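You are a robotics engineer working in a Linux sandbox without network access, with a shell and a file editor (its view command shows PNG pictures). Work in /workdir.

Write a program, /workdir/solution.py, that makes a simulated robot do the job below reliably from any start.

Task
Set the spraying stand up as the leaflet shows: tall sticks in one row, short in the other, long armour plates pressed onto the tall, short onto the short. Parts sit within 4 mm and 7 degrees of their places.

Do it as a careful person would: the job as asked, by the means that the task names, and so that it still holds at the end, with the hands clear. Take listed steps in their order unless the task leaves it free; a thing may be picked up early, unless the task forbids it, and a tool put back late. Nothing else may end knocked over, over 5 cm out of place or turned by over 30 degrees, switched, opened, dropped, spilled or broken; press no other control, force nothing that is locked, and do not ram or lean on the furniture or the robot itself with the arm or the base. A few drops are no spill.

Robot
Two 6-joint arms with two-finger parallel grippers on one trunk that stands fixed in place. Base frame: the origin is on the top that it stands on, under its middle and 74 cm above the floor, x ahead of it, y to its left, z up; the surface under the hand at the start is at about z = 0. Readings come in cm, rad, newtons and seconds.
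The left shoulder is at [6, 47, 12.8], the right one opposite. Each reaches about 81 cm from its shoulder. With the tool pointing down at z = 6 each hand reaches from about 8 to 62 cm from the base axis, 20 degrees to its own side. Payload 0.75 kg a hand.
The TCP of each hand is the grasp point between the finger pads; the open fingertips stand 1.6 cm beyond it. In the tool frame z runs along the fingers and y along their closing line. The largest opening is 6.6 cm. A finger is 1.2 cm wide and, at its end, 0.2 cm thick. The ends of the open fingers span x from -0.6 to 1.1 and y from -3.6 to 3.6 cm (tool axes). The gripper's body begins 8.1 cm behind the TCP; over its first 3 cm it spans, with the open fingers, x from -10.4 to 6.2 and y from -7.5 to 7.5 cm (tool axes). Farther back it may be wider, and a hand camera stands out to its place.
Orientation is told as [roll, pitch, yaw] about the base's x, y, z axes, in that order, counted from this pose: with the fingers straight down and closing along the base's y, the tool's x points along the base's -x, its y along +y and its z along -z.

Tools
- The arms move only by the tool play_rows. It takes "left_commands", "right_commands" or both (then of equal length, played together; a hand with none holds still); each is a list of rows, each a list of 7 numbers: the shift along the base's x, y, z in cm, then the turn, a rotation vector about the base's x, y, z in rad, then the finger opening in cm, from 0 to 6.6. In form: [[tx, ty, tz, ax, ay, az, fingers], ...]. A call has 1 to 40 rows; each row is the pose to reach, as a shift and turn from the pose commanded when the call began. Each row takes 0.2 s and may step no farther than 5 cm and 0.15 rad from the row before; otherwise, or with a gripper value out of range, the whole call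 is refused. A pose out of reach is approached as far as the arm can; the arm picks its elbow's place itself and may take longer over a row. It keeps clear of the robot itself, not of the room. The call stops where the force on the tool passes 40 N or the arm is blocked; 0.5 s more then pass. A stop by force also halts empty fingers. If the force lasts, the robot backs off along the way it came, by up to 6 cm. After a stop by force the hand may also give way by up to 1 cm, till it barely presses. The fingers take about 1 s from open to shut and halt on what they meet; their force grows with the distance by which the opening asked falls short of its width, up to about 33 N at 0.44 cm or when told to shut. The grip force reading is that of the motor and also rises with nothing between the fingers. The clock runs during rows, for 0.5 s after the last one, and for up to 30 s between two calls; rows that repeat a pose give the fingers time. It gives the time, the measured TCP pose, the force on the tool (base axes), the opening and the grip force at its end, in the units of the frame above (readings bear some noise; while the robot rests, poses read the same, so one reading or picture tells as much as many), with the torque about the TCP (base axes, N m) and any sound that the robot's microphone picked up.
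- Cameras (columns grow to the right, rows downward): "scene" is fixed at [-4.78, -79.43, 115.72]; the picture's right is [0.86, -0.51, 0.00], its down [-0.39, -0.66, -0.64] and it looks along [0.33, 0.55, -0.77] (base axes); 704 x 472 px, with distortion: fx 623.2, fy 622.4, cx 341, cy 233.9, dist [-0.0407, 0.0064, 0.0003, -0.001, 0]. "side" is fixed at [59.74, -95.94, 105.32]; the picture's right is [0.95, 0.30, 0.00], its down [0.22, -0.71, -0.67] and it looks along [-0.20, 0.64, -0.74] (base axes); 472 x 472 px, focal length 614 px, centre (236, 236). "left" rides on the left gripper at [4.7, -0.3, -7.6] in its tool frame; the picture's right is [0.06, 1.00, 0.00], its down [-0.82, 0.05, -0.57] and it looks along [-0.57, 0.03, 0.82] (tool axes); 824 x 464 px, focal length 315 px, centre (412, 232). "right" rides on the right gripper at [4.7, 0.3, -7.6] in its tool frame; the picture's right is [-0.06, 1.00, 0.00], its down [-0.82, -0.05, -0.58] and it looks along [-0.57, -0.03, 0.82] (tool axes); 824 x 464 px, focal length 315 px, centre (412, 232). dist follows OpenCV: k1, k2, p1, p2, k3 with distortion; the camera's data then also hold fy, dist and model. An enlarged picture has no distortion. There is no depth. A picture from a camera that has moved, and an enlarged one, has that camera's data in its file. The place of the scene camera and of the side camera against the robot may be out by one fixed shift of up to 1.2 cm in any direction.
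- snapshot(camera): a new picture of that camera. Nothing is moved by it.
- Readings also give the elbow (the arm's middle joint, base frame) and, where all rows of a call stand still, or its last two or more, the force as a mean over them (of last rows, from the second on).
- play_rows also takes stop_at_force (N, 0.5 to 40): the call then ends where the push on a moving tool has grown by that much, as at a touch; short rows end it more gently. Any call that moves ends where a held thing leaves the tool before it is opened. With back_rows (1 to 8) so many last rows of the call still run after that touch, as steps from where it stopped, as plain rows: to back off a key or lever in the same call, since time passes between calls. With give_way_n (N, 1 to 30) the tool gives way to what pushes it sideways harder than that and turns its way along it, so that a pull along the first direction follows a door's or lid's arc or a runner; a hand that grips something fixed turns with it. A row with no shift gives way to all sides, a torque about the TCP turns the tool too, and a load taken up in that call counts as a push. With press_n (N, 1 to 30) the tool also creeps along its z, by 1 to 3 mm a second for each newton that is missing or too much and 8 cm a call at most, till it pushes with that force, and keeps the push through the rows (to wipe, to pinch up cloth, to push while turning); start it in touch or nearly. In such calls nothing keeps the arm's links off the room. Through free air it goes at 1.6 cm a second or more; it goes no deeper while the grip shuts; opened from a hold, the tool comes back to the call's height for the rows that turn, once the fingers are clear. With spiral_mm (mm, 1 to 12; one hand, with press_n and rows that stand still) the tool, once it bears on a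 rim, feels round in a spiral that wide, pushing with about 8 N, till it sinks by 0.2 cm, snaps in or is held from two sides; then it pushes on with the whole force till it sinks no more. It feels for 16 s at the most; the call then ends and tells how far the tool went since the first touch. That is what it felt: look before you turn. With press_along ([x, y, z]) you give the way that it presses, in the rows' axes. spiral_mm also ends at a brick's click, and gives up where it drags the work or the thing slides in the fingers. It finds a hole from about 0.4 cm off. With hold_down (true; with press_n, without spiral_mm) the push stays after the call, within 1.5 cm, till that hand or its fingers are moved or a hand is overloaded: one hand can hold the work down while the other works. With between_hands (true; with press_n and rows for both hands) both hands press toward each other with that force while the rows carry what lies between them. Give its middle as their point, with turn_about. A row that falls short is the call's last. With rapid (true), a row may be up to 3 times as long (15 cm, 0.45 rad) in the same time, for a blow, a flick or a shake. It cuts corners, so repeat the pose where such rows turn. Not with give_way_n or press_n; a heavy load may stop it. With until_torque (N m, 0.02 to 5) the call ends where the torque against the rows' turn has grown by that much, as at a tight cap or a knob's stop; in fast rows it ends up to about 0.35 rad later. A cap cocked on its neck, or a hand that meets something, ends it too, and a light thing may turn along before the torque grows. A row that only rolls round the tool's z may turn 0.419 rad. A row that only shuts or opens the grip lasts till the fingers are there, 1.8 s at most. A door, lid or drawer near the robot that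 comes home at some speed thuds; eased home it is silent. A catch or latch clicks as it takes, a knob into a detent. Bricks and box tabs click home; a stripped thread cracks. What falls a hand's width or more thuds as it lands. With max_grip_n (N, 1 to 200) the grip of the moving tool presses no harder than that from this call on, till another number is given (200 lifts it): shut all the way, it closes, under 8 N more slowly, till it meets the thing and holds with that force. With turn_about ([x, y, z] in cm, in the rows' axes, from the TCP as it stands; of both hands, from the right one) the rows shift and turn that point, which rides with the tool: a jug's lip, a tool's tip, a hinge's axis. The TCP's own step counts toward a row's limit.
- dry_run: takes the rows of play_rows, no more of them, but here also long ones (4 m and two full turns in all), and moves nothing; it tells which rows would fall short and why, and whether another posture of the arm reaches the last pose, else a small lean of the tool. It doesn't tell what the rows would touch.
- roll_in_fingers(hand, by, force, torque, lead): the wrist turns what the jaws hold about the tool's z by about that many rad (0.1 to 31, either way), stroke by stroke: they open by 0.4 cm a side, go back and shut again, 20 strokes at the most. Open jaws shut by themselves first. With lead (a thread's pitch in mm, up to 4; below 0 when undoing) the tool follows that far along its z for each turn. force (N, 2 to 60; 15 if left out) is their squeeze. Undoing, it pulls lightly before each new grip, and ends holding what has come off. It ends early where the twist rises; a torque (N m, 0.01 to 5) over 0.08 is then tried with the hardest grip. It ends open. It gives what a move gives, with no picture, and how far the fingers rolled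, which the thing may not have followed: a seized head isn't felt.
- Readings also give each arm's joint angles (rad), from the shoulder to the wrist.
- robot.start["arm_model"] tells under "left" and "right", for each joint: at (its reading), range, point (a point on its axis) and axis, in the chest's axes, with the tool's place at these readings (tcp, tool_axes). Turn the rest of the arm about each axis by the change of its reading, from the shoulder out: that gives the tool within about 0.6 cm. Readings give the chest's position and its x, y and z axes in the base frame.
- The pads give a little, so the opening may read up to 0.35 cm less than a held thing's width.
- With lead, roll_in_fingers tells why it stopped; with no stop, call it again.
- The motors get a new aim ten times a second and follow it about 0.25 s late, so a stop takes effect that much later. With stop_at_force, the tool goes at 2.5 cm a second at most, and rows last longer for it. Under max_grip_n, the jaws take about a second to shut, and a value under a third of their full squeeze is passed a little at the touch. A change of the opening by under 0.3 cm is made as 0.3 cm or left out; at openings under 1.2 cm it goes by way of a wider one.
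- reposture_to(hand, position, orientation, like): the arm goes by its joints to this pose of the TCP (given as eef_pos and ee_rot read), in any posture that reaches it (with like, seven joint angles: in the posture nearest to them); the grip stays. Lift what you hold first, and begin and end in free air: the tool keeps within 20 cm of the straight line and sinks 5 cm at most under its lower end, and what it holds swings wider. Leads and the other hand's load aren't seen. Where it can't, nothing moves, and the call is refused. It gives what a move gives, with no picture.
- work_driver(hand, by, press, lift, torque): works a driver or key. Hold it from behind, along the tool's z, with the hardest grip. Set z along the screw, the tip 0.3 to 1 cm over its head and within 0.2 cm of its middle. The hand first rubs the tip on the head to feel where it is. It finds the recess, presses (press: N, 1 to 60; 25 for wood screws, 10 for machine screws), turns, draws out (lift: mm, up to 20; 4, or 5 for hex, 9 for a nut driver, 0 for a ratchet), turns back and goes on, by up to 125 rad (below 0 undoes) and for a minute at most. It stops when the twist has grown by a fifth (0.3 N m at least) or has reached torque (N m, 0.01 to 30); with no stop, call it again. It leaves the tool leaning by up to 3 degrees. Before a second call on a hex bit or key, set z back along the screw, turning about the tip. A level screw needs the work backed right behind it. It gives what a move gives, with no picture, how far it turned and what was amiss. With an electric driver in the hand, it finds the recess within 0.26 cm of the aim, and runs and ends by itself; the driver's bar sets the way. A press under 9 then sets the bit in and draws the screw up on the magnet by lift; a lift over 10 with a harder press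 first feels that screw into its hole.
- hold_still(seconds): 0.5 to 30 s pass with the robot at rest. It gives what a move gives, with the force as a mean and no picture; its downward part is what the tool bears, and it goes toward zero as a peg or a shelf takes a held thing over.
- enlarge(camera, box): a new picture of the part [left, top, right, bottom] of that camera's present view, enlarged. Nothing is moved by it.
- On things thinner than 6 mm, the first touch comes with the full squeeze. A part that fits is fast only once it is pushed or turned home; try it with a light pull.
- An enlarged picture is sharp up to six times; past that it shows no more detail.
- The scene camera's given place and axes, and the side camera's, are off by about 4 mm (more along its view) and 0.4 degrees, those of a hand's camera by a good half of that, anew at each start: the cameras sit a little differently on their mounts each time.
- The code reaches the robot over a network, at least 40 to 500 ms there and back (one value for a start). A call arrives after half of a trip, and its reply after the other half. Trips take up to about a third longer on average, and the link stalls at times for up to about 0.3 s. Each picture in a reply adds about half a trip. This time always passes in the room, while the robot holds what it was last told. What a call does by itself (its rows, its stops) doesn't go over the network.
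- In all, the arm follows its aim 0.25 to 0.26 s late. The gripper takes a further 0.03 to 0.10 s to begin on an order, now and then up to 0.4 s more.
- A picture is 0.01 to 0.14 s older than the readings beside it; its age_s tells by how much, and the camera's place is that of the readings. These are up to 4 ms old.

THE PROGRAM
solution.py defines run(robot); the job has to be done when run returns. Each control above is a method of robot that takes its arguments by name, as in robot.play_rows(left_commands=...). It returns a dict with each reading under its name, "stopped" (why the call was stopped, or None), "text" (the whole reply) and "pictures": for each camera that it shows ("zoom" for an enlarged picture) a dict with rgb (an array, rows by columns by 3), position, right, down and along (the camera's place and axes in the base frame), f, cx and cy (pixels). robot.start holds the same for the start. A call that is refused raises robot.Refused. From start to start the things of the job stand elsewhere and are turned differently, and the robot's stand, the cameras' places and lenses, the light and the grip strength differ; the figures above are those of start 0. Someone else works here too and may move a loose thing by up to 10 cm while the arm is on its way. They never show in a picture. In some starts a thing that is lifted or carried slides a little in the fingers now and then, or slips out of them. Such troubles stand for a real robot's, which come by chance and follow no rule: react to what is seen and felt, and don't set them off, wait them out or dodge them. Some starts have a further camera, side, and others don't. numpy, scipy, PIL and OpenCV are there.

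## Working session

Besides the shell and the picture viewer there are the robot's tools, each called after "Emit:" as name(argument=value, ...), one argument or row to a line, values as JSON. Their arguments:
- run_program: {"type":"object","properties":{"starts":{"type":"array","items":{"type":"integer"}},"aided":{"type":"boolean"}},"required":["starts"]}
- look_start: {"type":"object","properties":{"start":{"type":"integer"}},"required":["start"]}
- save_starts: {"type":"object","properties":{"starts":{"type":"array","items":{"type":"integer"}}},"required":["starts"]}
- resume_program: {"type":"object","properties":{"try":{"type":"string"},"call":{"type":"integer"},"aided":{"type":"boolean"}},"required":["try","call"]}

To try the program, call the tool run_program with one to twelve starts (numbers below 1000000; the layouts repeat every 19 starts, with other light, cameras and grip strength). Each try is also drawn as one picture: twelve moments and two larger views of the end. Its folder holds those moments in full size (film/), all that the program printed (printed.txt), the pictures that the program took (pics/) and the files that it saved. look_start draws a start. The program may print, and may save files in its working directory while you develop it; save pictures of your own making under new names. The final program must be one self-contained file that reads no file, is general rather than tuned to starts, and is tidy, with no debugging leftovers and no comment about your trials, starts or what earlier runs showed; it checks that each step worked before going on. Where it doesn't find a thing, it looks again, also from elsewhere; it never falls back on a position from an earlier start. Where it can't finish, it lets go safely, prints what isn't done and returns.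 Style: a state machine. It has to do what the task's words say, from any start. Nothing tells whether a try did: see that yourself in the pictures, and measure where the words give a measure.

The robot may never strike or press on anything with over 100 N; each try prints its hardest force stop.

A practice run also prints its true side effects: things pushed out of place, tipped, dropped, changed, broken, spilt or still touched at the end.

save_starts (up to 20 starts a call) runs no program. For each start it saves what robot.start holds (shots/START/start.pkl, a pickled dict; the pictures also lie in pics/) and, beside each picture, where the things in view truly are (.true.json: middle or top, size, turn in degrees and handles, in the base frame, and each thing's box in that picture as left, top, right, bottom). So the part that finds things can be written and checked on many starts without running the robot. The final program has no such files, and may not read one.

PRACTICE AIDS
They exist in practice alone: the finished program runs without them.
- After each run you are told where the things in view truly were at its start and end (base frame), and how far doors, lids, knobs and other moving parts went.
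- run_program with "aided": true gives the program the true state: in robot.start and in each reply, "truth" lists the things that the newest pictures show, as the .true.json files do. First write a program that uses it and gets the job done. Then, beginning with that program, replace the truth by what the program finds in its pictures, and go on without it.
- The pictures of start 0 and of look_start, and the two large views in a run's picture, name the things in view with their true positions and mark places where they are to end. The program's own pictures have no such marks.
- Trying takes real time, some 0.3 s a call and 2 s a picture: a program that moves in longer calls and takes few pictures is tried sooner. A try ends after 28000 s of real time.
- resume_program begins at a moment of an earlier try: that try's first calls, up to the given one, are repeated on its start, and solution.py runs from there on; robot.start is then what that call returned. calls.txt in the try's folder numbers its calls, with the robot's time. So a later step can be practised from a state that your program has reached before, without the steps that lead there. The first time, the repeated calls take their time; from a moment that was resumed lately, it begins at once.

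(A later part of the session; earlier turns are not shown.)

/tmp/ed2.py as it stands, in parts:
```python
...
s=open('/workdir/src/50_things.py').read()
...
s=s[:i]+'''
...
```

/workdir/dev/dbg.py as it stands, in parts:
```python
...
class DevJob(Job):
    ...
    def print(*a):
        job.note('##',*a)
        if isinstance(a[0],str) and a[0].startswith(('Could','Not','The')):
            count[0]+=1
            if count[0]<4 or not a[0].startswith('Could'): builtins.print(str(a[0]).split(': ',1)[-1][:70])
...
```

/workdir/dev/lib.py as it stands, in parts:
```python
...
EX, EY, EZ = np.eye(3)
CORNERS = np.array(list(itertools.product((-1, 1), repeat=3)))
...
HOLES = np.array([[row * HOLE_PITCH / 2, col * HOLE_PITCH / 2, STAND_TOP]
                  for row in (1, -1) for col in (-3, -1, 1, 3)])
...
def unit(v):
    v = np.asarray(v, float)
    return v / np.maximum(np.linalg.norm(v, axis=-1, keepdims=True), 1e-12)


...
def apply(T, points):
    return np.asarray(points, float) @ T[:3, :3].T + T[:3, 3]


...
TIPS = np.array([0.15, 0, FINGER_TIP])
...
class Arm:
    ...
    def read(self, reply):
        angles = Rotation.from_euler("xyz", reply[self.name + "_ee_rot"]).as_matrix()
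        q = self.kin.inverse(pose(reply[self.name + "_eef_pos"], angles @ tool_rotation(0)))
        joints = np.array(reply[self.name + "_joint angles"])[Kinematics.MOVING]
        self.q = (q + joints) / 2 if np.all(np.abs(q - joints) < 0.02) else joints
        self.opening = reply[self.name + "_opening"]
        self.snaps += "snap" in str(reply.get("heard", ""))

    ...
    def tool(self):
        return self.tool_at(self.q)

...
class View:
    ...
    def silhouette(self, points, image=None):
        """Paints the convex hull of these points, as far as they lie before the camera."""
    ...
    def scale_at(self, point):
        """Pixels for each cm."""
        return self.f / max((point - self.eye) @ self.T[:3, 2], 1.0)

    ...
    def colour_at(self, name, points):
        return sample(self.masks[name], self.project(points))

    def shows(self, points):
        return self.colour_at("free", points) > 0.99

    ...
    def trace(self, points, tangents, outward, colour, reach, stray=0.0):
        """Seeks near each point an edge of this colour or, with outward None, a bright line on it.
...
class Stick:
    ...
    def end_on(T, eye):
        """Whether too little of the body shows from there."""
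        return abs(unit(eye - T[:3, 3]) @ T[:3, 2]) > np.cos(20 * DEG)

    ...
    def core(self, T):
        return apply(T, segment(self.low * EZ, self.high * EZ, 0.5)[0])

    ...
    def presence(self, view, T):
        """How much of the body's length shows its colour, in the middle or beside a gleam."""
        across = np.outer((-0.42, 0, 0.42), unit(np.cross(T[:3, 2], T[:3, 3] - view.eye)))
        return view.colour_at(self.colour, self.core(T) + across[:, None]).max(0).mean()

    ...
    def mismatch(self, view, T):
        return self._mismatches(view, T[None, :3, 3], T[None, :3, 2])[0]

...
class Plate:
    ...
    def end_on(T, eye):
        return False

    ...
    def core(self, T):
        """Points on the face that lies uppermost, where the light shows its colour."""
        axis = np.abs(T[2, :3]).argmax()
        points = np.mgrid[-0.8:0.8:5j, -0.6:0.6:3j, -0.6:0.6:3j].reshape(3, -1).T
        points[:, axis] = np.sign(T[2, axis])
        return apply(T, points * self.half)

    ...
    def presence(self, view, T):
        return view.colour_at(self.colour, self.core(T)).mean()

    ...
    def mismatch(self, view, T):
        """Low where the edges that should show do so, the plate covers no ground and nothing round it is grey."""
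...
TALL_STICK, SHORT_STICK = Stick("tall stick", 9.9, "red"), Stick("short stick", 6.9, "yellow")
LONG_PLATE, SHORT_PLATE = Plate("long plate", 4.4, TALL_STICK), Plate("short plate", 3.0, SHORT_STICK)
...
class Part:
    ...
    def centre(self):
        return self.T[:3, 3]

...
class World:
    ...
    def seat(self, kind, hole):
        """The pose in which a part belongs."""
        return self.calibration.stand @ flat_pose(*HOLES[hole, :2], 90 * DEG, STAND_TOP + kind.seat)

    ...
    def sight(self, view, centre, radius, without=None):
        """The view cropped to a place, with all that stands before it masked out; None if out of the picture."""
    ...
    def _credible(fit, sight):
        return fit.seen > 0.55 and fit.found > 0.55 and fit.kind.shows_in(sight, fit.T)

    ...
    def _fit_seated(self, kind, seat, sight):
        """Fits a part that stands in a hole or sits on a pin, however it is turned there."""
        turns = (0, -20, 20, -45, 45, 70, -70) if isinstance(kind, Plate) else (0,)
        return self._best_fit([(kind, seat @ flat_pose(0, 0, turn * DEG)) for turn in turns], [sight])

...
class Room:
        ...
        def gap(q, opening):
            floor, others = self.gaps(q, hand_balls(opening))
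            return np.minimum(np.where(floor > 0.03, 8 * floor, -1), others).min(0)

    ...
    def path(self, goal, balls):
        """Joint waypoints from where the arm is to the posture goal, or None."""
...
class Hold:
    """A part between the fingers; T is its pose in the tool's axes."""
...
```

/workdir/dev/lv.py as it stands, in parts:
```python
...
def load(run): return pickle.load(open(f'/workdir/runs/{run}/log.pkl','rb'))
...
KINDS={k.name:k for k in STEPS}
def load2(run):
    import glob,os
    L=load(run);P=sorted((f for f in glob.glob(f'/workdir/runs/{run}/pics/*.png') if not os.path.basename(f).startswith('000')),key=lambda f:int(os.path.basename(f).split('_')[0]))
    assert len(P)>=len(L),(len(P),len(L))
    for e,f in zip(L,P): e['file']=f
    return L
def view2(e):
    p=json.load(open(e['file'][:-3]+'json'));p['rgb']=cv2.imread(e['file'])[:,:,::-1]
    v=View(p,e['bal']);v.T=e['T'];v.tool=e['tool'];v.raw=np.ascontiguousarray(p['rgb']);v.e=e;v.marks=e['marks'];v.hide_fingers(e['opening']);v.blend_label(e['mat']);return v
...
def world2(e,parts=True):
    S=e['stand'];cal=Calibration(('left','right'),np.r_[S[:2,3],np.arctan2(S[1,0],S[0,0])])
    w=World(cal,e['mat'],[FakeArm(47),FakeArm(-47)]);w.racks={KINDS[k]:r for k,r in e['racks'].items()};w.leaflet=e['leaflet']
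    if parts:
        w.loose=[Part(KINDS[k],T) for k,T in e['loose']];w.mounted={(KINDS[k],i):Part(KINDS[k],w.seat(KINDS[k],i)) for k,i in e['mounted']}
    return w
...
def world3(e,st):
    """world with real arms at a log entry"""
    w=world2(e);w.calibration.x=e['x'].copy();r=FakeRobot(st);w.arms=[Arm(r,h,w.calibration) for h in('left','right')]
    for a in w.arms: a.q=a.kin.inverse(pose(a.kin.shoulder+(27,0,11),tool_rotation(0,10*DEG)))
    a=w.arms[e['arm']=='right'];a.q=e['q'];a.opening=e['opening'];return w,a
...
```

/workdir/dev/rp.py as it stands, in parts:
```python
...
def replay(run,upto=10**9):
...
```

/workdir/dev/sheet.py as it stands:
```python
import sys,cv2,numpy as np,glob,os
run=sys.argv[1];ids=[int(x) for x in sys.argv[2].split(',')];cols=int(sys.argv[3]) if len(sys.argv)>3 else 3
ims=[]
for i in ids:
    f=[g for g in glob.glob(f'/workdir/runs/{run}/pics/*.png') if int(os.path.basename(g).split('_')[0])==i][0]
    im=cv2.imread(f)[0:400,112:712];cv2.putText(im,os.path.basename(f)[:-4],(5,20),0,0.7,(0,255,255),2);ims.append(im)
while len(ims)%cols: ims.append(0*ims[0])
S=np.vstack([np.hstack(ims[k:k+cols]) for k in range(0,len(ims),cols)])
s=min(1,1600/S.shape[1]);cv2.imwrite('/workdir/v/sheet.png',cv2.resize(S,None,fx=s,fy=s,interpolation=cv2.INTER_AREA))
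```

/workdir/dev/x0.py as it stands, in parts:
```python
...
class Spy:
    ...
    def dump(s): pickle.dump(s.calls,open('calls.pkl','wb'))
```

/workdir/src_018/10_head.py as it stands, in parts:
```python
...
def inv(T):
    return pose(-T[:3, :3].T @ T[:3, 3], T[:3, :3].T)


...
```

```bash
cd /workdir/dev; cat > w1.py <<'E'
from lv import *
L=pickle.load(open('/workdir/runs/038_start126/replay.pkl','rb'));E={e['i']:e for e in L}
for i in(415,425,427,433,435,448,452,456,471,483,498,502,508,510,519,531,533,535,542,548):
    e=E[i];v=view2(e);w=world2(e)
    w.mounted={(k,h):Part(k,w.seat(k,h)) for k,hs in((TALL_STICK,range(4)),(LONG_PLATE,range(4)),(SHORT_STICK,(4,5,6)),(SHORT_PLATE,(6,) if i>460 else ())) for h in hs}
    k=SHORT_STICK;T=w.seat(k,7);part=Part(k,T);s=w.sight(v,part.centre,np.linalg.norm(k.half)+.6,part)
    if s is None: print(i,'out');continue
    shown=s.shows(k.core(T)).mean();pr=k.presence(s,T);x=''
    if shown>.7 and pr>.3:
        f=w._fit_seated(k,T,s);x=f'seen {f.seen:.2f} found {f.found:.2f} mis {k.mismatch(s,f.T):.2f} off {f.T[:3,3]-T[:3,3]} cred {w._credible(f,s)}'
    print(i,f'shown {shown:.2f} pres {pr:.2f} endon {k.end_on(T,v.eye)}',x)
E
python3 w1.py
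```

```text
415 shown 1.00 pres 1.00 endon True seen 1.00 found 0.42 mis 0.06 off [-0.04 -0.39  0.  ] cred False
425 shown 1.00 pres 1.00 endon True seen 1.00 found 0.38 mis 0.21 off [ 0.01 -0.37  0.  ] cred False
427 shown 0.88 pres 0.12 endon False 
433 shown 0.38 pres 0.12 endon False 
435 shown 1.00 pres 0.19 endon False 
448 shown 1.00 pres 0.00 endon False 
452 shown 1.00 pres 0.00 endon False 
456 shown 1.00 pres 0.00 endon False 
471 shown 1.00 pres 0.11 endon False 
483 shown 0.00 pres 0.00 endon False 
498 shown 0.00 pres 0.00 endon False 
502 shown 0.12 pres 0.12 endon False 
508 shown 0.00 pres 0.00 endon False 
510 shown 0.38 pres 0.15 endon False 
519 shown 1.00 pres 0.43 endon False seen 1.00 found 0.10 mis 0.88 off [-0.3   0.27 -0.01] cred False
531 shown 1.00 pres 0.13 endon False 
533 shown 1.00 pres 0.14 endon False 
535 shown 1.00 pres 0.13 endon False 
542 shown 1.00 pres 0.12 endon False 
548 shown 1.00 pres 0.14 endon False 
```

```bash
cd /workdir/dev; cat > w2.py <<'E'
from lv import *
import glob
L=pickle.load(open('/workdir/runs/038_start126/replay.pkl','rb'));E={e['i']:e for e in L}
for i in(405,415,456,535): print(i,apply(inv(E[i]['stand']),apply(E[i]['tool'],Hold.PADS[:3,3])))
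rows=[]
for d in sorted(glob.glob('/workdir/runs/034_start*')+glob.glob('/workdir/runs/031_start*')+glob.glob('/workdir/runs/030_start*')):
    run=d.split('/')[-1]
    try: L=load2(run)
    except Exception as x: print(run,x);continue
    for n,e in enumerate(L):
        ms=[(KINDS[k],h) for k,h in e['mounted']];bare=[(k,h) for k,h in ms if isinstance(k,Stick) and sum(o==h for _,o in ms)==1]
        if not bare or e['state'] in('GRIP','INSERT') : continue
        v=view2(e);w=world2(e)
        if e['hold']:
            k=KINDS[e['hold'][0]];v.masks['free']=v.masks['free']&~v.silhouette(apply(v.tool@e['hold'][1],CORNERS*(k.half+.3)))
        for k,h in bare:
            part=w.mounted[k,h];s=w.sight(v,part.centre,np.linalg.norm(k.half)+.6,part)
            if s is None or s.scale_at(part.centre)<6: continue
            tr=[t for t in e['truth'] or [] if 'stick' in t['name']];there=any(np.linalg.norm((np.array(t['centre'])-part.centre)[:2])<2.2 and abs(t['centre'][2]-part.centre[2])<.5 and t['tilt']<10 for t in tr)
            core=k.core(part.T);sh=s.shows(core);across=np.outer((-0.42,0,0.42),unit(np.cross(EZ,part.centre-s.eye)));col=s.colour_at(k.colour,core+across[:,None]).max(0)
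            rows.append(dict(run=run,n=n,state=e['state'],k=k.name,h=h,there=there,all8=len(tr)==8,shown=sh.mean(),pres=col.mean(),vis=col[sh].mean() if sh.any() else np.nan,ang=np.degrees(np.arccos(abs(unit(v.eye-part.centre)[2]))),marks=e['marks'],scale=s.scale_at(part.centre)))
pickle.dump(rows,open('/workdir/v/w2.pkl','wb'));print(len(rows))
E
time python3 w2.py
```

```text
405 [-2.57  2.87  9.55]
415 [-2.89  3.81  5.29]
456 [-2.48  2.85 10.05]
535 [-2.63  7.96 10.05]
7007
real	6m25.953s
user	6m7.650s
sys	0m3.010s
```

```bash
cd /workdir/dev; python3 - <<'E'
from lv import *
import collections
R=pickle.load(open('/workdir/v/w2.pkl','rb'))
for lo,hi in((.7,1.01),(.35,.7)):
  for a0,a1 in((0,10),(10,20),(20,91)):
    for there in(True,False):
        x=[r for r in R if lo<r['shown']<=hi and a0<=r['ang']<a1 and r['there']==there and (there or r['all8'])]
        print(lo,a0,there,len(x),'pres',np.histogram([r['pres'] for r in x],[0,.1,.2,.3,.4,.5,1.01])[0],'vis',np.histogram([r['vis'] for r in x],[0,.1,.2,.3,.4,.5,1.01])[0])
print([(r['run'],r['n'],r['h'],r['state'],round(r['shown'],2),round(r['vis'],2),round(r['ang']),r['marks']) for r in R if r['there'] and r['shown']>.35 and r['ang']>20 and r['vis']<.3][:30])
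E
grep -n snapshot ../runs/038_start126/calls.txt | sed -n '105,116p' | tr '\n' ' '; sed -n '375,400p' ../runs/038_start126/calls.txt | tr '\n' ';'
```

```text
0.7 0 True 13 pres [6 0 0 1 0 6] vis [6 0 0 1 0 6]
0.7 0 False 1 pres [1 0 0 0 0 0] vis [1 0 0 0 0 0]
0.7 10 True 134 pres [  0   0   1   1   3 129] vis [  0   0   1   1   2 130]
0.7 10 False 9 pres [9 0 0 0 0 0] vis [9 0 0 0 0 0]
0.7 20 True 1618 pres [   0    0    2    0    0 1616] vis [   0    0    0    1    1 1616]
0.7 20 False 6 pres [3 2 1 0 0 0] vis [3 1 2 0 0 0]
0.35 0 True 4 pres [4 0 0 0 0 0] vis [4 0 0 0 0 0]
0.35 0 False 0 pres [0 0 0 0 0 0] vis [0 0 0 0 0 0]
0.35 10 True 74 pres [ 0  0  1  0  1 72] vis [ 0  0  0  0  1 73]
0.35 10 False 1 pres [1 0 0 0 0 0] vis [1 0 0 0 0 0]
0.35 20 True 755 pres [  0   3  20  41  20 671] vis [  0   0   1   2   2 750]
0.35 20 False 7 pres [4 2 0 1 0 0] vis [3 1 1 1 1 0]
[('034_start106', 37, 0, 'CARRY', np.float64(0.64), np.float32(0.29), 72, 157)]
388:388 767.9 s snapshot 390:390 774.8 s snapshot 393:393 784.1 s snapshot 395:395 792.0 s snapshot 400:400 803.4 s snapshot 402:402 808.8 s snapshot 406:406 814.1 s snapshot 410:410 818.9 s snapshot 424:424 838.7 s snapshot 426:426 844.5 s snapshot 428:428 851.3 s snapshot 432:432 859.4 s snapshot 375 744.6 s play_rows;376 746.0 s play_rows;377 747.5 s play_rows;378 748.9 s play_rows;379 750.3 s play_rows;380 750.6 s snapshot;381 756.1 s play_rows;382 756.4 s snapshot;383 759.9 s play_rows;384 761.3 s play_rows;385 762.7 s play_rows;386 765.2 s play_rows;387 767.6 s play_rows;388 767.9 s snapshot;389 774.4 s play_rows;390 774.8 s snapshot;391 780.2 s play_rows;392 783.8 s play_rows;393 784.1 s snapshot;394 791.7 s play_rows;395 792.0 s snapshot;396 796.7 s play_rows;397 798.2 s play_rows;398 800.0 s play_rows;399 803.1 s play_rows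;400 803.4 s snapshot;
```

```bash
cd /workdir/dev; python3 - <<'E'
from lv import *
L=pickle.load(open('/workdir/runs/038_start126/replay.pkl','rb'))
C=[l.split() for l in open('/workdir/runs/038_start126/calls.txt')];S=[int(c[0]) for c in C if c[3]=='snapshot']
M={e['i']:s for e,s in zip(L,S)};print(len(L),len(S),[(i,M[i]) for i in(387,397,399,405,415,425,427)])
print([(c[0],c[1],c[3][0]) for c in C[M[399]-1:M[425]]])
E
python3 sheet.py 038_start126 397,399,405,415 2
```

```text
260 260 [(387, 344), (397, 353), (399, 355), (405, 361), (415, 371), (425, 380), (427, 382)]
[('355', '714.7', 's'), ('356', '717.5', 'p'), ('357', '719.3', 'p'), ('358', '720.7', 'p'), ('359', '722.2', 'p'), ('360', '723.6', 'p'), ('361', '723.9', 's'), ('362', '726.2', 'p'), ('363', '728.0', 'p'), ('364', '729.4', 'p'), ('365', '730.8', 'p'), ('366', '732.2', 'p'), ('367', '733.5', 'p'), ('368', '734.9', 'p'), ('369', '736.4', 'p'), ('370', '737.4', 'p'), ('371', '737.7', 's'), ('372', '739.9', 'p'), ('373', '741.8', 'p'), ('374', '743.2', 'p'), ('375', '744.6', 'p'), ('376', '746.0', 'p'), ('377', '747.5', 'p'), ('378', '748.9', 'p'), ('379', '750.3', 'p'), ('380', '750.6', 's')]
```

View /workdir/v/sheet.png

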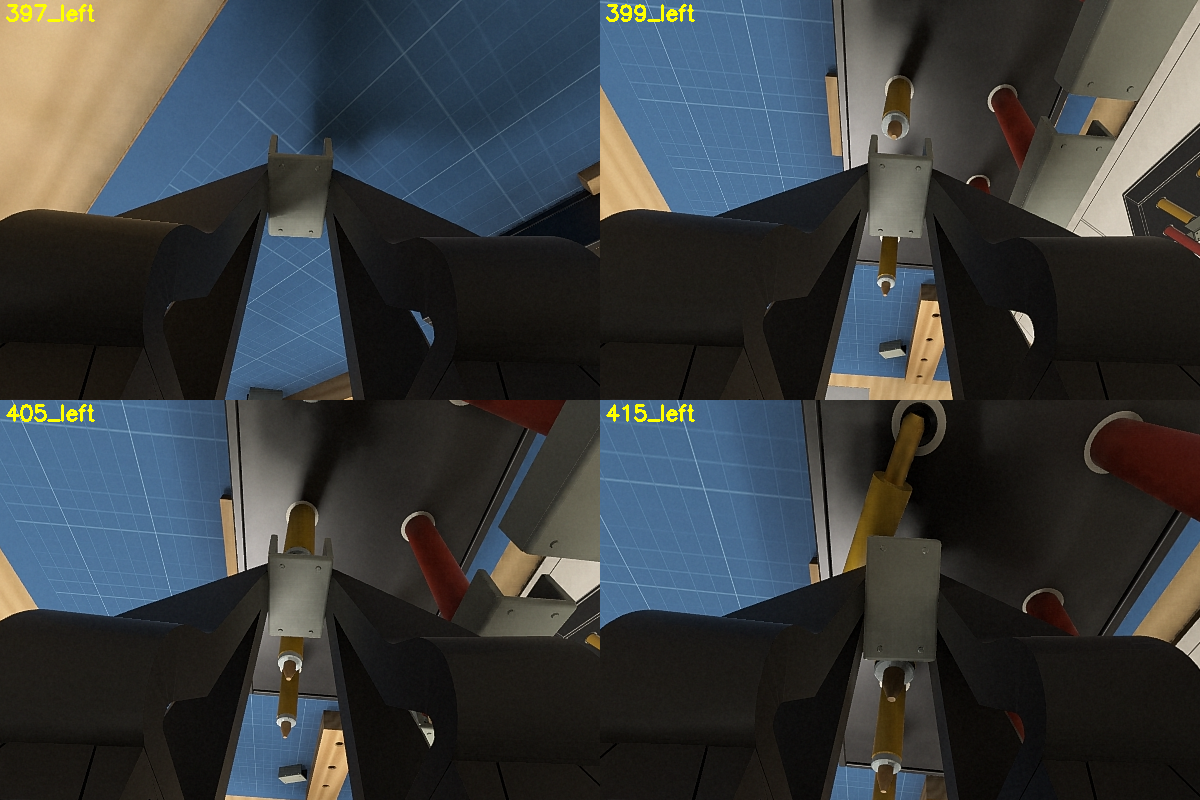

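```bash
cd /workdir/dev; cat > w3.py <<'E'
from lv import *
import re,glob,os
for d in sorted(sum((glob.glob(f'/workdir/runs/{p}_start*') for p in sys.argv[1].split(',')),[])):
    if not os.path.exists(d+'/trace.txt') or not os.path.exists(d+'/calls.pkl'): continue
    T=open(d+'/trace.txt').read();C=None
    for m in re.finditer(r'(?m)^## Could not press a plate[^:]*: (.*)\nPRESS>RECOVER call (\d+)-(\d+) look (\d+)',T):
        C=C or pickle.load(open(d+'/calls.pkl','rb'));a,b=int(m[2]),int(m[3]);out=[];p=None
        for i in range(a-2,min(b,len(C))):
            f,k,r=C[i]
            if f!='play_rows': continue
            h='left' if 'left_commands' in k else 'right';e=np.array(r[h+'_eef_pos'])
            pl=[t for t in r.get('truth') or [] if 'plate' in t['name'] and t['centre'][2]>4]
            t=min(pl,key=lambda t:np.linalg.norm(t['centre']-e)) if pl else None
            p=p if p is not None else e[2]
            out.append(f"{e[2]-p:.1f}/F{r[h+'_force'][2]:.0f}/"+(f"{t['centre'][2]}t{t['tilt']:.0f}" if t else '-')+('S' if r.get('heard') else ''))
        print(d[-12:],m[1][-28:],' '.join(out))
E
python3 w3.py 028,030,031,034,035
```

```text
/028_start59 ate does not go onto its pin 0.0/F2/9.2t2 -0.6/F2/8.7t2 -1.0/F2/8.6t2 -0.2/F-3/9.4t2 -0.1/F-4/9.5t2 -0.5/F-1/9.0t2 -0.5/F-2/9.1t2 -0.6/F9/9.0t3 -0.6/F10/9.0t3 -0.6/F11/9.0t3 -0.6/F14/9.0t3 -0.6/F15/9.0t3 -0.6/F18/9.0t3 -0.6/F25/9.0t3 -0.6/F30/9.0t3 -0.6/F26/9.0t3 -0.6/F28/9.0t3 -0.5/F-2/9.1t3
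/030_start82 ate does not go onto its pin 0.0/F3/12.4t2 -0.4/F2/12.0t2 -0.8/F2/11.6t2 -1.4/F1/11.0t2 -0.7/F-1/11.6t2 -0.2/F-5/12.1t1 0.1/F-4/12.5t1 -0.5/F-4/11.9t2 -0.5/F2/11.8t2 -1.4/F1/10.9t2 -1.9/F-1/10.4t3 -1.9/F-1/10.4t3
/030_start82 ate does not go onto its pin 0.0/F-2/12.3t0 -0.3/F-3/12.0t1 -0.4/F1/11.9t1 -1.0/F-2/11.2t1 -0.6/F-1/11.6t1 -0.2/F-4/12.0t1 0.2/F-3/12.5t1 -0.4/F2/11.9t1 -0.9/F1/11.4t1 -1.4/F2/10.9t1 -2.3/F1/10.0t2 -2.3/F-2/10.0t2
/030_start84 pose is now the measured one 0.0/F-0/9.0t2 -0.6/F-2/8.5t5
/031_start95 ate does not go onto its pin 0.0/F-0/12.1t1 -0.7/F3/11.4t1 -1.4/F2/10.7t1 -1.1/F-2/10.9t1 -1.0/F-3/11.1t1 -0.5/F-4/11.6t1 0.0/F-2/12.1t1 -0.3/F2/11.8t1 -0.5/F2/11.6t1 -1.0/F2/11.1t1 -1.5/F1/10.6t1 -1.5/F-0/10.6t1
/031_start95 ate does not go onto its pin 0.0/F3/12.6t1 -0.5/F2/12.1t0 -1.1/F3/11.5t1 -1.7/F1/10.9t1 -1.5/F-3/11.1t1 -1.2/F-2/11.4t1 -0.8/F-4/11.8t1 -0.1/F-4/12.5t1 -0.4/F2/12.2t1 -0.5/F0/12.1t2 -1.1/F3/11.5t1 -1.4/F3/11.2t1 -1.8/F3/10.8t1 -2.6/F4/10.0t0 -2.6/F0/10.0t0
034_start100 late finds no stick under it 0.0/F-4/12.3t7 0.4/F-4/12.7t7 -0.1/F-1/12.2t7 -0.2/F2/12.1t7 -0.3/F4/11.9t7 -1.1/F2/11.2t7 -2.0/F2/10.3t8 -2.0/F2/10.2t8
034_start100 late finds no stick under it 0.0/F-4/12.1t8 0.3/F-4/12.5t8 -0.0/F2/12.1t8 -0.5/F2/11.7t8 -0.8/F3/11.3t8 -1.5/F3/10.6t8 -1.5/F-1/10.6t9
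034_start107 late finds no stick under it 0.0/F-4/12.5t4 0.3/F-3/12.8t4 -0.2/F-1/12.3t4 -0.8/F0/11.7t4 -1.2/F2/11.4t4 -1.7/F3/10.8t4 -1.8/F-1/10.7t4
035_start112 ate does not go onto its pin 0.0/F-2/8.9t2 0.6/F-3/9.5t2 0.2/F0/9.1t2 0.2/F11/9.1t3 0.1/F14/9.1t2
035_start116 ate does not go onto its pin 0.0/F-4/9.3t26 0.3/F-4/9.7t26 -0.1/F-0/9.3t26 -0.5/F2/8.8t26 -0.8/F2/8.5t26 -1.0/F6/8.3t26 -1.0/F11/8.3t26 -1.0/F15/8.3t26 -1.0/F18/8.3t26 -1.0/F20/8.3t26 -1.0/F26/8.3t26 -1.0/F26/8.3t26 -1.0/F26/8.3t26 -1.0/F25/8.3t25 -1.0/F1/8.3t25
035_start118 ate does not go onto its pin 0.0/F-3/12.1t1 1.3/F2/13.4t0 0.5/F-1/12.6t1 0.0/F3/12.1t1 -0.2/F2/12.0t1 -0.4/F2/11.7t1 -0.8/F3/11.3t0 -0.8/F5/11.3t1 -0.8/F8/11.3t0 -0.8/F6/11.3t1 -0.8/F9/11.3t1 -0.8/F14/11.3t1 -0.8/F16/11.3t1 -0.8/F19/11.3t1 -0.8/F17/11.3t1 -0.8/F22/11.2t1 -0.2/F-2/11.9t0
035_start118 ate does not go onto its pin 0.0/F2/11.7t15 0.6/F-3/12.3t16 0.2/F0/11.9t16 0.2/F2/11.8t16 -0.0/F-2/11.7t16 -0.2/F8/11.5t16 -0.3/F8/11.4t15 -0.3/F5/11.3t15 -0.3/F8/11.3t15 -0.4/F18/11.3t15 -0.4/F14/11.3t15 -0.4/F14/11.3t15 -0.4/F21/11.3t15 -0.3/F20/11.3t15 0.1/F-2/11.7t15
```

```bash
cd /workdir; cat > solution.py <<'E'
def run(robot):
    s = robot.start
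    print(s.get("left_eef_pos"), s.get("left_force"), s.get("left_opening"), s.get("heard"))
    for t in s.get("truth") or []:
        if "short" in t["name"] and t["centre"][2] > 3:
            print(t["name"][-5:], t["centre"], t["tilt"], t["yaw"])
E
```

```text
(no output)
```

Emit:
resume_program(
  try="038_start126",
  call=364,
  aided=true,
)

```text
start 126: the program ran to its end; ended at 730 s after 0 calls; force stops 0; side effects: prep plate is still touched; picture: runs/039_start126/film.png
truly, at the start (base frame, cm): tall painting stick middle [39.0, 19.0, 6.1], turned -90.0 degrees; tall painting stick middle [39.0, 24.0, 6.1], turned -90.0 degrees; tall painting stick middle [39.0, 29.0, 6.1], turned -90.0 degrees; tall painting stick middle [39.0, 34.0, 6.1], turned -90.0 degrees; short painting stick middle [39.0, -19.0, 4.6], turned -90.0 degrees; short painting stick middle [39.0, -24.0, 4.6], turned -90.0 degrees; short painting stick middle [39.0, -29.0, 4.6], turned -90.0 degrees; short painting stick middle [39.0, -34.0, 4.6], turned -90.0 degrees; long bent armour plate middle [33.8, 15.4, 1.5], turned 25.0 degrees; long bent armour plate middle [46.6, 41.2, 0.7], turned -90.0 degrees; long bent armour plate middle [14.5, -3.3, 1.2], turned 44.0 degrees; long bent armour plate middle [8.5, 14.0, 0.7], turned -43.0 degrees; short bent armour plate middle [44.2, -18.7, 1.5], turned 24.0 degrees; short bent armour plate middle [35.1, -29.5, 1.5], turned -151.0 degrees; short bent armour plate middle [20.1, -9.8, 1.5], turned 131.0 degrees; short bent armour plate middle [18.8, -33.8, 1.5], turned 110.0 degrees
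truly, at the end (base frame, cm): tall painting stick middle [39.2, -8.1, 6.5], turned 158.0 degrees; tall painting stick middle [39.1, 8.1, 6.5], turned -101.0 degrees; tall painting stick middle [39.1, 2.6, 6.5], turned -90.0 degrees; tall painting stick middle [39.2, -2.7, 6.5], turned -118.0 degrees; short painting stick middle [33.4, 6.4, 5.7], turned -65.0 degrees; short painting stick middle [33.8, 2.6, 4.9], turned 136.0 degrees; short painting stick middle [33.8, -8.2, 5.0], turned 133.0 degrees; short painting stick middle [33.8, -2.8, 5.0], turned -61.0 degrees; long bent armour plate middle [39.1, 8.1, 11.2], turned 92.0 degrees; long bent armour plate middle [39.1, 2.6, 11.2], turned 92.0 degrees; long bent armour plate middle [39.2, -2.7, 11.2], turned -86.0 degrees; long bent armour plate middle [39.2, -8.1, 11.2], turned -128.0 degrees; short bent armour plate middle [44.2, -18.7, 1.5], turned 24.0 degrees; short bent armour plate middle [35.1, -29.5, 1.5], turned -151.0 degrees; short bent armour plate middle [34.1, 3.1, 9.0], turned 90.0 degrees; short bent armour plate middle [18.8, -33.8, 1.5], turned 110.0 degrees
[34.06, 2.87, 9.56] [-1.5, 1.4, 11.2] 1.68 None
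stick [33.4, 6.4, 5.7] 33 -65.0
stick [33.8, 2.6, 4.9] 1 136.0
stick [33.8, -8.2, 5.0] 0 133.0
stick [33.8, -2.8, 5.0] 0 -61.0
plate [34.1, 3.1, 9.0] 7 90.0
```

Emit:
resume_program(
  try="038_start126",
  call=368,
  aided=true,
)

```text
start 126: the program ran to its end; ended at 735 s after 0 calls; force stops 0; side effects: prep plate is still touched; prep plate does not stay where it was left; picture: runs/040_start126/film.png
truly, at the start (base frame, cm): tall painting stick middle [39.0, 19.0, 6.1], turned -90.0 degrees; tall painting stick middle [39.0, 24.0, 6.1], turned -90.0 degrees; tall painting stick middle [39.0, 29.0, 6.1], turned -90.0 degrees; tall painting stick middle [39.0, 34.0, 6.1], turned -90.0 degrees; short painting stick middle [39.0, -19.0, 4.6], turned -90.0 degrees; short painting stick middle [39.0, -24.0, 4.6], turned -90.0 degrees; short painting stick middle [39.0, -29.0, 4.6], turned -90.0 degrees; short painting stick middle [39.0, -34.0, 4.6], turned -90.0 degrees; long bent armour plate middle [33.8, 15.4, 1.5], turned 25.0 degrees; long bent armour plate middle [46.6, 41.2, 0.7], turned -90.0 degrees; long bent armour plate middle [14.5, -3.3, 1.2], turned 44.0 degrees; long bent armour plate middle [8.5, 14.0, 0.7], turned -43.0 degrees; short bent armour plate middle [44.2, -18.7, 1.5], turned 24.0 degrees; short bent armour plate middle [35.1, -29.5, 1.5], turned -151.0 degrees; short bent armour plate middle [20.1, -9.8, 1.5], turned 131.0 degrees; short bent armour plate middle [18.8, -33.8, 1.5], turned 110.0 degrees
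truly, at the end (base frame, cm): tall painting stick middle [39.2, -8.1, 6.5], turned 158.0 degrees; tall painting stick middle [39.1, 8.1, 6.5], turned -101.0 degrees; tall painting stick middle [39.1, 2.6, 6.5], turned -90.0 degrees; tall painting stick middle [39.2, -2.7, 6.5], turned -118.0 degrees; short painting stick middle [32.8, 5.0, 4.3], turned -28.0 degrees; short painting stick middle [33.8, 2.6, 4.9], turned 136.0 degrees; short painting stick middle [33.8, -8.2, 5.0], turned 133.0 degrees; short painting stick middle [33.8, -2.8, 5.0], turned -61.0 degrees; long bent armour plate middle [39.1, 8.1, 11.2], turned 92.0 degrees; long bent armour plate middle [39.1, 2.6, 11.2], turned 92.0 degrees; long bent armour plate middle [39.2, -2.7, 11.2], turned -86.0 degrees; long bent armour plate middle [39.2, -8.1, 11.2], turned -128.0 degrees; short bent armour plate middle [44.2, -18.7, 1.5], turned 24.0 degrees; short bent armour plate middle [35.1, -29.5, 1.5], turned -151.0 degrees; short bent armour plate middle [34.1, 3.2, 9.0], turned 91.0 degrees; short bent armour plate middle [18.8, -33.8, 1.5], turned 110.0 degrees
[34.04, 2.94, 9.48] [0.3, -1.0, 22.1] 1.68 None
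stick [33.3, 6.1, 5.5] 40 -59.0
stick [33.8, 2.6, 4.9] 1 136.0
stick [33.8, -8.2, 5.0] 0 133.0
stick [33.8, -2.8, 5.0] 0 -61.0
plate [34.1, 3.2, 9.0] 8 91.0
```

```bash
cd /workdir/dev; cat > w4.py <<'E'
from lv import *
import re,glob,os
rows=[]
for d in sorted(sum((glob.glob(f'/workdir/runs/{p}_start*') for p in sys.argv[1].split(',')),[])):
    if not os.path.exists(d+'/trace.txt') or not os.path.exists(d+'/calls.pkl'): continue
    T=open(d+'/trace.txt').read();C=pickle.load(open(d+'/calls.pkl','rb'));L=pickle.load(open(d+'/log.pkl','rb'));st=int(d.split('start')[-1])
    for m in re.finditer(r'(?m)^PRESS>(\w+) call (\d+)-(\d+) look (\d+)',T):
        a,b=int(m[2]),int(m[3]);e=[x for x in L if x['call']<=a][-1]
        if not e['hold']: continue
        push=[i for i in range(a,b) if C[i][0]=='play_rows' and len(rows_:=next(v for k,v in C[i][1].items() if 'commands' in k))==3 and rows_[1]==rows_[2]]
        if not push: continue
        i=push[0]-1;r=C[i][2];w,arm=world3(e,st);arm.read(r);k=KINDS[e['hold'][0]];P=arm.tool@e['hold'][1]
        h=int(np.linalg.norm(apply(e['stand'],HOLES)[:,:2]-P[:2,3],axis=1).argmin());gap=apply(P,-k.half*EZ)-apply(w.seat(k,h),-k.half*EZ)
        tr=r.get('truth') or [];pl=[t for t in tr if 'plate' in t['name'] and t['centre'][2]>7];sk=[t for t in tr if 'stick' in t['name']]
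        if not pl or not sk: continue
        p=min(pl,key=lambda t:np.linalg.norm(t['centre']-P[:3,3]));s=min(sk,key=lambda t:np.linalg.norm((np.array(t['centre'])-p['centre'])[:2]));o=np.array(p['centre'])-s['centre']
        rows.append((d[-12:],a,m[1],any('snap' in str(C[j][2].get('heard')) for j in range(a,b)),np.linalg.norm(gap[:2]),gap[2],np.linalg.norm(o[:2]),p['centre'][2]-w.seat(k,h)[2,3],p['tilt']))
A=np.array([r[3:] for r in rows],float);ok=A[:,0]>0;print(len(A),ok.sum())
for n,c in zip(('aside','height','t_aside','t_height','tilt'),A[:,1:].T): print(n,np.percentile(c[ok],[1,10,50,90,97,99,100]))
for r in rows:
    if not r[3] or r[4]>.35 or r[5]>.6 or r[6]>.4: print(*r[:4],np.array(r[4:]))
E
python3 w4.py 030,031,034,035
```

```text
375 346
aside [0.01 0.03 0.08 0.16 0.23 0.25 0.31]
height [-0.06  0.02  0.08  0.13  0.16  0.19  0.21]
t_aside [0.   0.   0.1  0.14 0.14 0.14 0.32]
t_height [0.05 0.15 0.15 0.15 0.25 0.25 0.45]
tilt [0. 0. 1. 2. 4. 4. 8.]
/030_start81 199 RELEASE False [0.09 0.06 0.1  0.15 1.  ]
/030_start82 198 RECOVER False [ 0.13 -0.24  5.3  -0.25  2.  ]
/030_start82 222 RECOVER False [0.18 0.16 5.3  0.25 1.  ]
/030_start82 527 RELEASE False [ 0.16 -0.    0.1   0.05  6.  ]
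/030_start84 326 RELEASE False [0.08 0.11 0.   0.15 1.  ]
/030_start86 470 RELEASE False [0.1  0.05 0.1  0.15 1.  ]
/030_start87 299 RELEASE False [0.06 0.06 0.   0.15 2.  ]
/031_start89 457 RELEASE False [0.08 0.09 0.1  0.15 1.  ]
/031_start91 186 RELEASE False [0.05 0.   0.   0.15 1.  ]
/031_start93 183 RELEASE False [0.05 0.12 0.   0.15 1.  ]
/031_start93 492 RELEASE False [ 0.18 -0.02  0.2   0.15  2.  ]
/031_start95 250 RECOVER False [ 0.12 -0.08  5.11 -0.05  1.  ]
/031_start95 277 RECOVER False [0.09 0.09 5.11 0.05 1.  ]
/031_start97 520 RELEASE False [ 0.2  -0.09  0.1   0.15  1.  ]
/031_start98 174 RELEASE False [0.14 0.08 0.1  0.15 3.  ]
034_start100 236 RECOVER False [ 0.06 -0.2   5.5   0.05  7.  ]
034_start100 263 RECOVER False [ 0.11 -0.18  8.93  0.15  8.  ]
034_start107 187 RECOVER False [ 0.03 -0.12  5.3   0.25  4.  ]
034_start107 566 RELEASE False [ 0.18 -0.05  0.1   0.15  8.  ]
034_start109 653 RELEASE False [0.08 0.1  0.   0.15 1.  ]
035_start114 677 RELEASE False [0.05 0.09 0.1  0.15 1.  ]
035_start116 704 RECOVER False [ 0.09 -0.03  0.41  0.35 26.  ]
035_start116 741 RELEASE False [0.13 0.05 0.   0.25 7.  ]
035_start118 318 RECOVER False [0.1  0.01 0.14 0.15 0.  ]
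035_start118 355 RELEASE False [0.18 0.02 0.1  0.15 1.  ]
035_start118 422 RECOVER False [ 0.19  0.5   0.41  0.55 16.  ]
035_start118 664 RELEASE False [0.12 0.08 0.1  0.15 2.  ]
035_start122 593 RELEASE False [ 0.07 -0.    0.14  0.15  1.  ]
035_start123 225 RELEASE False [0.11 0.02 0.1  0.15 1.  ]
```

```bash
cd /workdir/dev; python3 - <<'E'
from lv import *
L=pickle.load(open('/workdir/runs/038_start126/replay.pkl','rb'));E={e['i']:e for e in L}
C=[l.split() for l in open('/workdir/runs/038_start126/calls.txt')];S=[int(c[0]) for c in C if c[3]=='snapshot']
M={e['i']:s for e,s in zip(L,S)};print([(i,M[i]) for i in(576,578,586,589,594)])
print([(c[0],c[1],c[3][0]) for c in C[M[576]-1:M[594]]])
for i in (576,578,586,589): print(i,apply(inv(E[i]['stand']),apply(E[i]['tool'],TIPS)),E[i]['tool'][:3,2],E[i]['tool'][:3,1])
E
python3 sheet.py 038_start126 573,578,586,589 2
```

```text
[(576, 525), (578, 527), (586, 534), (589, 537), (594, 542)]
[('525', '1058.9', 's'), ('526', '1061.4', 'p'), ('527', '1061.7', 's'), ('528', '1064.5', 'p'), ('529', '1065.9', 'p'), ('530', '1067.3', 'p'), ('531', '1068.7', 'p'), ('532', '1070.4', 'p'), ('533', '1073.6', 'p'), ('534', '1073.8', 's'), ('535', '1078.1', 'p'), ('536', '1081.5', 'p'), ('537', '1081.8', 's'), ('538', '1087.1', 'p'), ('539', '1088.5', 'p'), ('540', '1090.6', 'p'), ('541', '1093.0', 'p'), ('542', '1093.3', 's')]
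576 [-2.69  7.1   8.18] [-0.07 -0.16 -0.98] [ 0.95 -0.3  -0.01]
578 [-2.97  6.77  5.62] [-0.06 -0.16 -0.99] [ 0.95 -0.3  -0.01]
586 [-2.92  6.11  6.95] [-0.05 -0.15 -0.99] [ 0.95 -0.3  -0.01]
589 [-17.67   6.28   4.8 ] [ 0.07 -0.06 -1.  ] [0.87 0.5  0.03]
```

View /workdir/v/sheet.png

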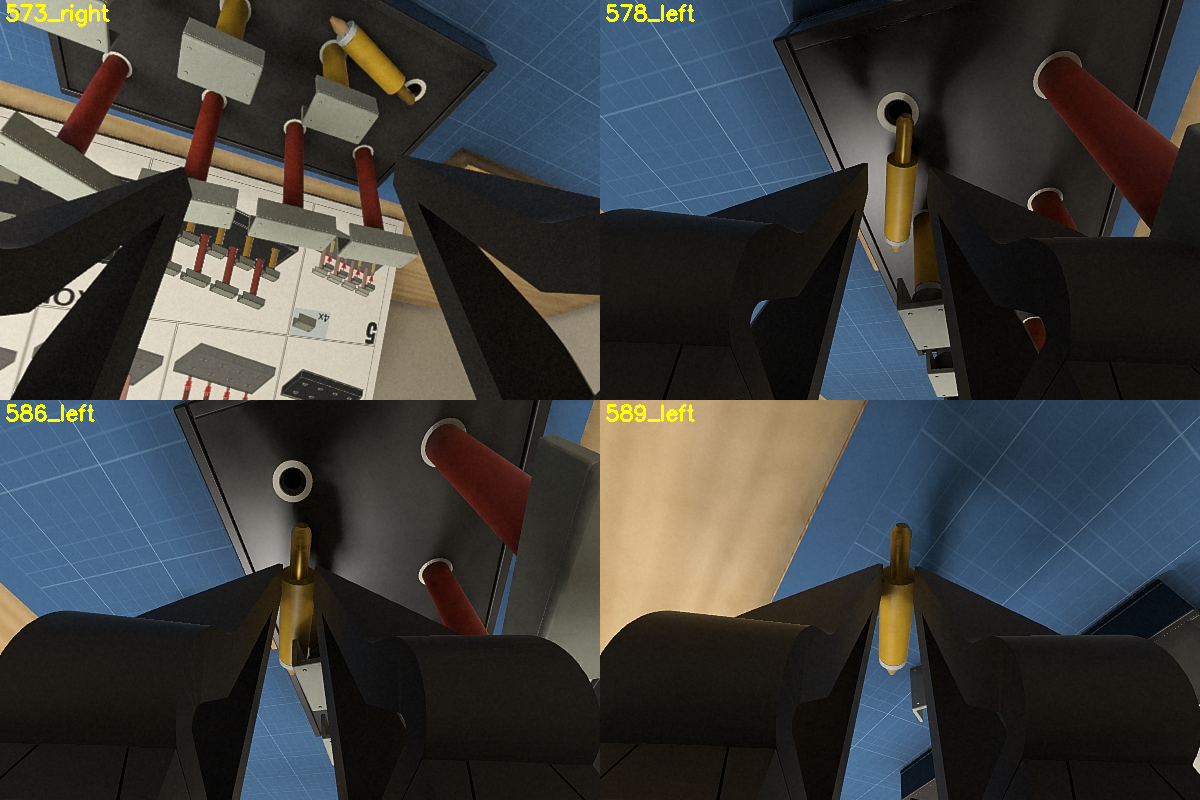

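```bash
cd /workdir/dev; grep -n "presence\|sight_of" ../src/*.py; cat fault2.py fault3.py; cat ../runs/037_start3/trace.txt | tail -60 | cut -c1-170
```

```text
../src/50_things.py:119:    def presence(self, view, T):
../src/50_things.py:125:        return self.presence(view, T) > 0.45
../src/50_things.py:249:    def presence(self, view, T):
../src/50_things.py:259:        return self.presence(view, T) > 0.6 and plain.sum() > 0.75 * len(plain)
../src/60_world.py:152:    def sight_of(self, view, part):
../src/60_world.py:242:        sight = self.sight_of(view, part)
../src/60_world.py:271:        sight, plate = self.sight_of(view, part), isinstance(part.kind, Plate)
../src/60_world.py:278:        if part.kind.presence(sight, seat) < 0.3:
../src/60_world.py:282:    def _presence(self, view, part):
../src/60_world.py:284:        sight = self.sight_of(view, part)
../src/60_world.py:287:        return part.kind.presence(sight, part.T), sight
../src/60_world.py:293:            if bare and self._presence(view, self.mounted[kind, hole])[0] < 0.1:
../src/60_world.py:297:                presence, sight = self._presence(view, Part(kind, place.T))
../src/60_world.py:298:                if presence > (0.6 if isinstance(kind, Stick) else 0.4):
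../src/60_world.py:305:            presence, sight = self._presence(view, part)
../src/60_world.py:306:            if presence < 0.15:
../src/60_world.py:328:            sights = [sight for sight in (self.sight_of(view, part) for view in views) if sight is not None]
class FaultJob(DevJob):
    """Practice only: pulls a bare short stick out and lets it fall on the stand, unknown to the program."""
    def __init__(s,robot):
        super().__init__(robot)
        s.g=np.random.default_rng(int(abs(robot.start['left_eef_pos'][0])*1000+abs(robot.start['right_eef_pos'][1])*100))
        s.after=int(s.g.integers(0,4));s.phase=0
    def step(s,state):
        w=s.world
        if s.phase==0 and state is State.CHOOSE and not w.open_places(SHORT_STICK) and 4-len(w.open_places(SHORT_PLATE))>=s.after:
            bare=[h for h in range(4,8) if (SHORT_PLATE,h) not in w.mounted]
            s.phase=2
            if bare:
                s.mount=(SHORT_STICK,int(s.g.choice(bare)));s.victim=w.mounted.pop(s.mount);w.loose.append(s.victim);s.phase=1
                leg=Planner(w,SHORT_STICK,[s.victim]).route([Place(w.seat(*s.mount),mount=s.mount)],direct=True)
                if leg: s.leg=leg;return State.APPROACH
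                s.phase=2;w.loose.remove(s.victim);w.mounted[s.mount]=s.victim
        if s.phase==1 and state is State.CARRY and s.hold:
            s.phase=2;a=s.arm
            d=w.calibration.stand[:3,:3]@np.array([s.g.uniform(1.0,2.0),s.g.uniform(-1.5,1.5),-1.0])
            builtins.print('drop hole',s.mount[1],'after',s.after);s.note('## DROP')
            a.glide(shifted(a.tool,d),speed=1.0);a.set_grip(3.0);s.hold=s.leg=None
            s.victim.T=w.seat(*s.mount);w.mounted[s.mount]=s.victim
            a.glide(backed(a.tool,5));s.robot.hold_still(seconds=1)
            return State.CHOOSE
        return super().step(state)
DevJob=FaultJob
Job.MAX_TROUBLES=20


class FaultJob(DevJob):
    """Practice only: lays a tall stick into the gutter behind the stand; it is needed last."""
    def __init__(s,robot):
        super().__init__(robot)
        s.g=np.random.default_rng(int(abs(robot.start['left_eef_pos'][0])*1000+abs(robot.start['right_eef_pos'][1])*100))
        s.phase=0;s.y=s.g.uniform(-7,7);s.x=s.g.uniform(15.5,16.2);s.tries=0
        s.STOP=lambda s: s.phase==3 and not s.world.open_places(TALL_STICK) and s.state is State.CHECK
    def target(s): return Place(s.world.mat@pose((s.x,s.y,1.45),rot(EX*90*DEG*s.way)))
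    def step(s,state):
        w=s.world
        if s.phase==0 and state is State.CHOOSE:
            s.tries+=1
            parts=[p for p in w.loose if p.kind is TALL_STICK];parts=[p for p in parts if not p.upright] or parts
            legs=[]
            for s.way in (1,-1):
                leg=Planner(w,TALL_STICK,parts).route([s.target()])
                if leg: legs.append((leg.cost,s.way,leg))
            if legs and s.tries<6:
                _,s.way,s.leg=min(legs,key=lambda l:l[0]);return State.APPROACH
            builtins.print('no gutter');return State.FINISH
        if s.phase==0 and state is State.RELEASE and np.linalg.norm(s.place.T[:3,3]-s.target().T[:3,3])<0.1:
            s.phase=1;s.note('## GUTTER')
        if s.phase==1 and state is State.CHOOSE:
            if len(w.open_places(TALL_STICK))==1:
                s.phase=3;s.note('## NEEDED',[(apply(inv(w.mat),t['centre']),t['tilt']) for t in s.robot.last['truth'] if 'tall' in t['name'] and t['tilt']>40])
                for p in w.loose: p.failures=0
            else:
                parts=[p for p in w.loose if p.kind is TALL_STICK and p.upright]
                s.leg=Planner(w,TALL_STICK,parts).route(w.open_places(TALL_STICK));return State.APPROACH
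        return super().step(state)
DevJob=FaultJob
Job.MAX_TROUBLES=20
SET_DOWN>RELEASE call 47-53 look 16 t 147.9 cpu 0.0 
RELEASE>CHECK call 53-55 look 16 t 152.1 cpu 0.0 
CHECK>CHOOSE call 55-56 look 17 t None cpu 1.5 
APPROACH>GRIP call 56-60 look 18 t None cpu 0.7 
GRIP>CARRY call 60-65 look 19 t 177.8 cpu 0.4 
CARRY>ALIGN call 65-67 look 20 t 182.2 cpu 0.3 
ALIGN>SET_DOWN call 67-68 look 21 t None cpu 0.7 
SET_DOWN>RELEASE call 68-71 look 21 t 189.6 cpu 0.0 
## GUTTER
RELEASE>CHECK call 71-73 look 21 t 193.3 cpu 0.0 
CHECK>CHOOSE call 73-74 look 22 t None cpu 3.4 
APPROACH>GRIP call 74-77 look 23 t None cpu 2.0 
GRIP>CARRY call 77-86 look 24 t 223.7 cpu 0.2 
CARRY>ALIGN call 86-88 look 25 t 228.4 cpu 0.3 
ALIGN>INSERT call 88-93 look 28 t None cpu 1.8 
INSERT>RELEASE call 93-99 look 29 t 244.8 cpu 0.3 
RELEASE>CHECK call 99-101 look 29 t 249.8 cpu 0.0 
CHECK>CHOOSE call 101-102 look 30 t None cpu 2.5 [ 0.01 -0.02  0.02 -0.24 -0.11 -0.45]False
APPROACH>GRIP call 102-104 look 31 t None cpu 0.4 
GRIP>CARRY call 104-114 look 32 t 275.8 cpu 0.2 
CARRY>ALIGN call 114-116 look 33 t 281.1 cpu 0.3 
ALIGN>INSERT call 116-122 look 36 t None cpu 1.2 
INSERT>RELEASE call 122-127 look 37 t 296.1 cpu 0.3 
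RELEASE>CHECK call 127-129 look 37 t 300.7 cpu 0.0 
CHECK>CHOOSE call 129-130 look 38 t None cpu 0.8 [-0.02 -0.01 -0.05 -0.1  -0.11 -0.43]False
APPROACH>GRIP call 130-132 look 39 t None cpu 1.4 
GRIP>CARRY call 132-143 look 40 t 326.8 cpu 0.2 
CARRY>ALIGN call 143-145 look 41 t 332.2 cpu 0.3 
ALIGN>INSERT call 145-148 look 43 t None cpu 1.9 
INSERT>RELEASE call 148-153 look 44 t 344.2 cpu 0.3 
RELEASE>CHECK call 153-155 look 44 t 348.4 cpu 0.0 
CHECK>CHOOSE call 155-156 look 45 t None cpu 3.7 [ 0.02 -0.03 -0.02  0.05  0.14 -0.41]False
## NEEDED [(array([16.68, -2.15,  0.6 ]), 90)]
CHOOSE>APPROACH call 156-156 look 45 t None cpu 6.0 right short plate [ 44.68 -14.31   1.5 ] z[0.01 0.06 1.  ] w1.8 -> [30.59 -9.54  1.45] cost 15.2 z[-0.11 -0.14 -0.98]
APPROACH>GRIP call 156-159 look 46 t None cpu 6.8 
GRIP>CARRY call 159-170 look 47 t 395.4 cpu 2.4 
CARRY>ALIGN call 170-172 look 48 t 399.2 cpu 0.2 
ALIGN>SET_DOWN call 172-173 look 49 t None cpu 0.5 
SET_DOWN>RELEASE call 173-177 look 49 t 407.7 cpu 0.0 
RELEASE>CHECK call 177-179 look 49 t 411.9 cpu 0.0 
CHECK>CHOOSE call 179-180 look 50 t None cpu 0.4 
CHOOSE>SHOVE call 180-180 look 50 t None cpu 6.0 
SHOVE>CHOOSE call 180-187 look 52 t None cpu 4.8 
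CHOOSE>SEARCH call 187-187 look 52 t None cpu 0.0 
SEARCH>CHOOSE call 187-190 look 53 t None cpu 4.5 [0, 0, 0, 0]
CHOOSE>SHOVE call 190-190 look 53 t None cpu 3.0 
SHOVE>CHOOSE call 190-197 look 55 t None cpu 5.3 
## Could not decide which part goes where next: no tall stick is in sight and in reach
CHOOSE>RECOVER call 197-197 look 55 t None cpu 2.6 
RECOVER>CHOOSE call 197-199 look 56 t None cpu 1.1 
## Could not decide which part goes where next: no tall stick is in sight and in reach
CHOOSE>RECOVER call 199-199 look 56 t None cpu 2.6 
RECOVER>CHOOSE call 199-201 look 57 t None cpu 1.1 
## Could not decide which part goes where next: no tall stick is in sight and in reach
CHOOSE>RECOVER call 201-201 look 57 t None cpu 2.5 
RECOVER>CHOOSE call 201-204 look 58 t None cpu 2.3 
## Could not decide which part goes where next: no tall stick is in sight and in reach
CHOOSE>RECOVER call 204-204 look 58 t None cpu 2.7 
## Not done: tall stick 1, long plate 1, long plate 2, long plate 3, long plate 4, short stick 1, short stick 2, short stick 3, short stick 4, short plate 1, short plate 
FINISH>FINISH call 204-206 look 58 t 517.8 cpu 0.0 
```

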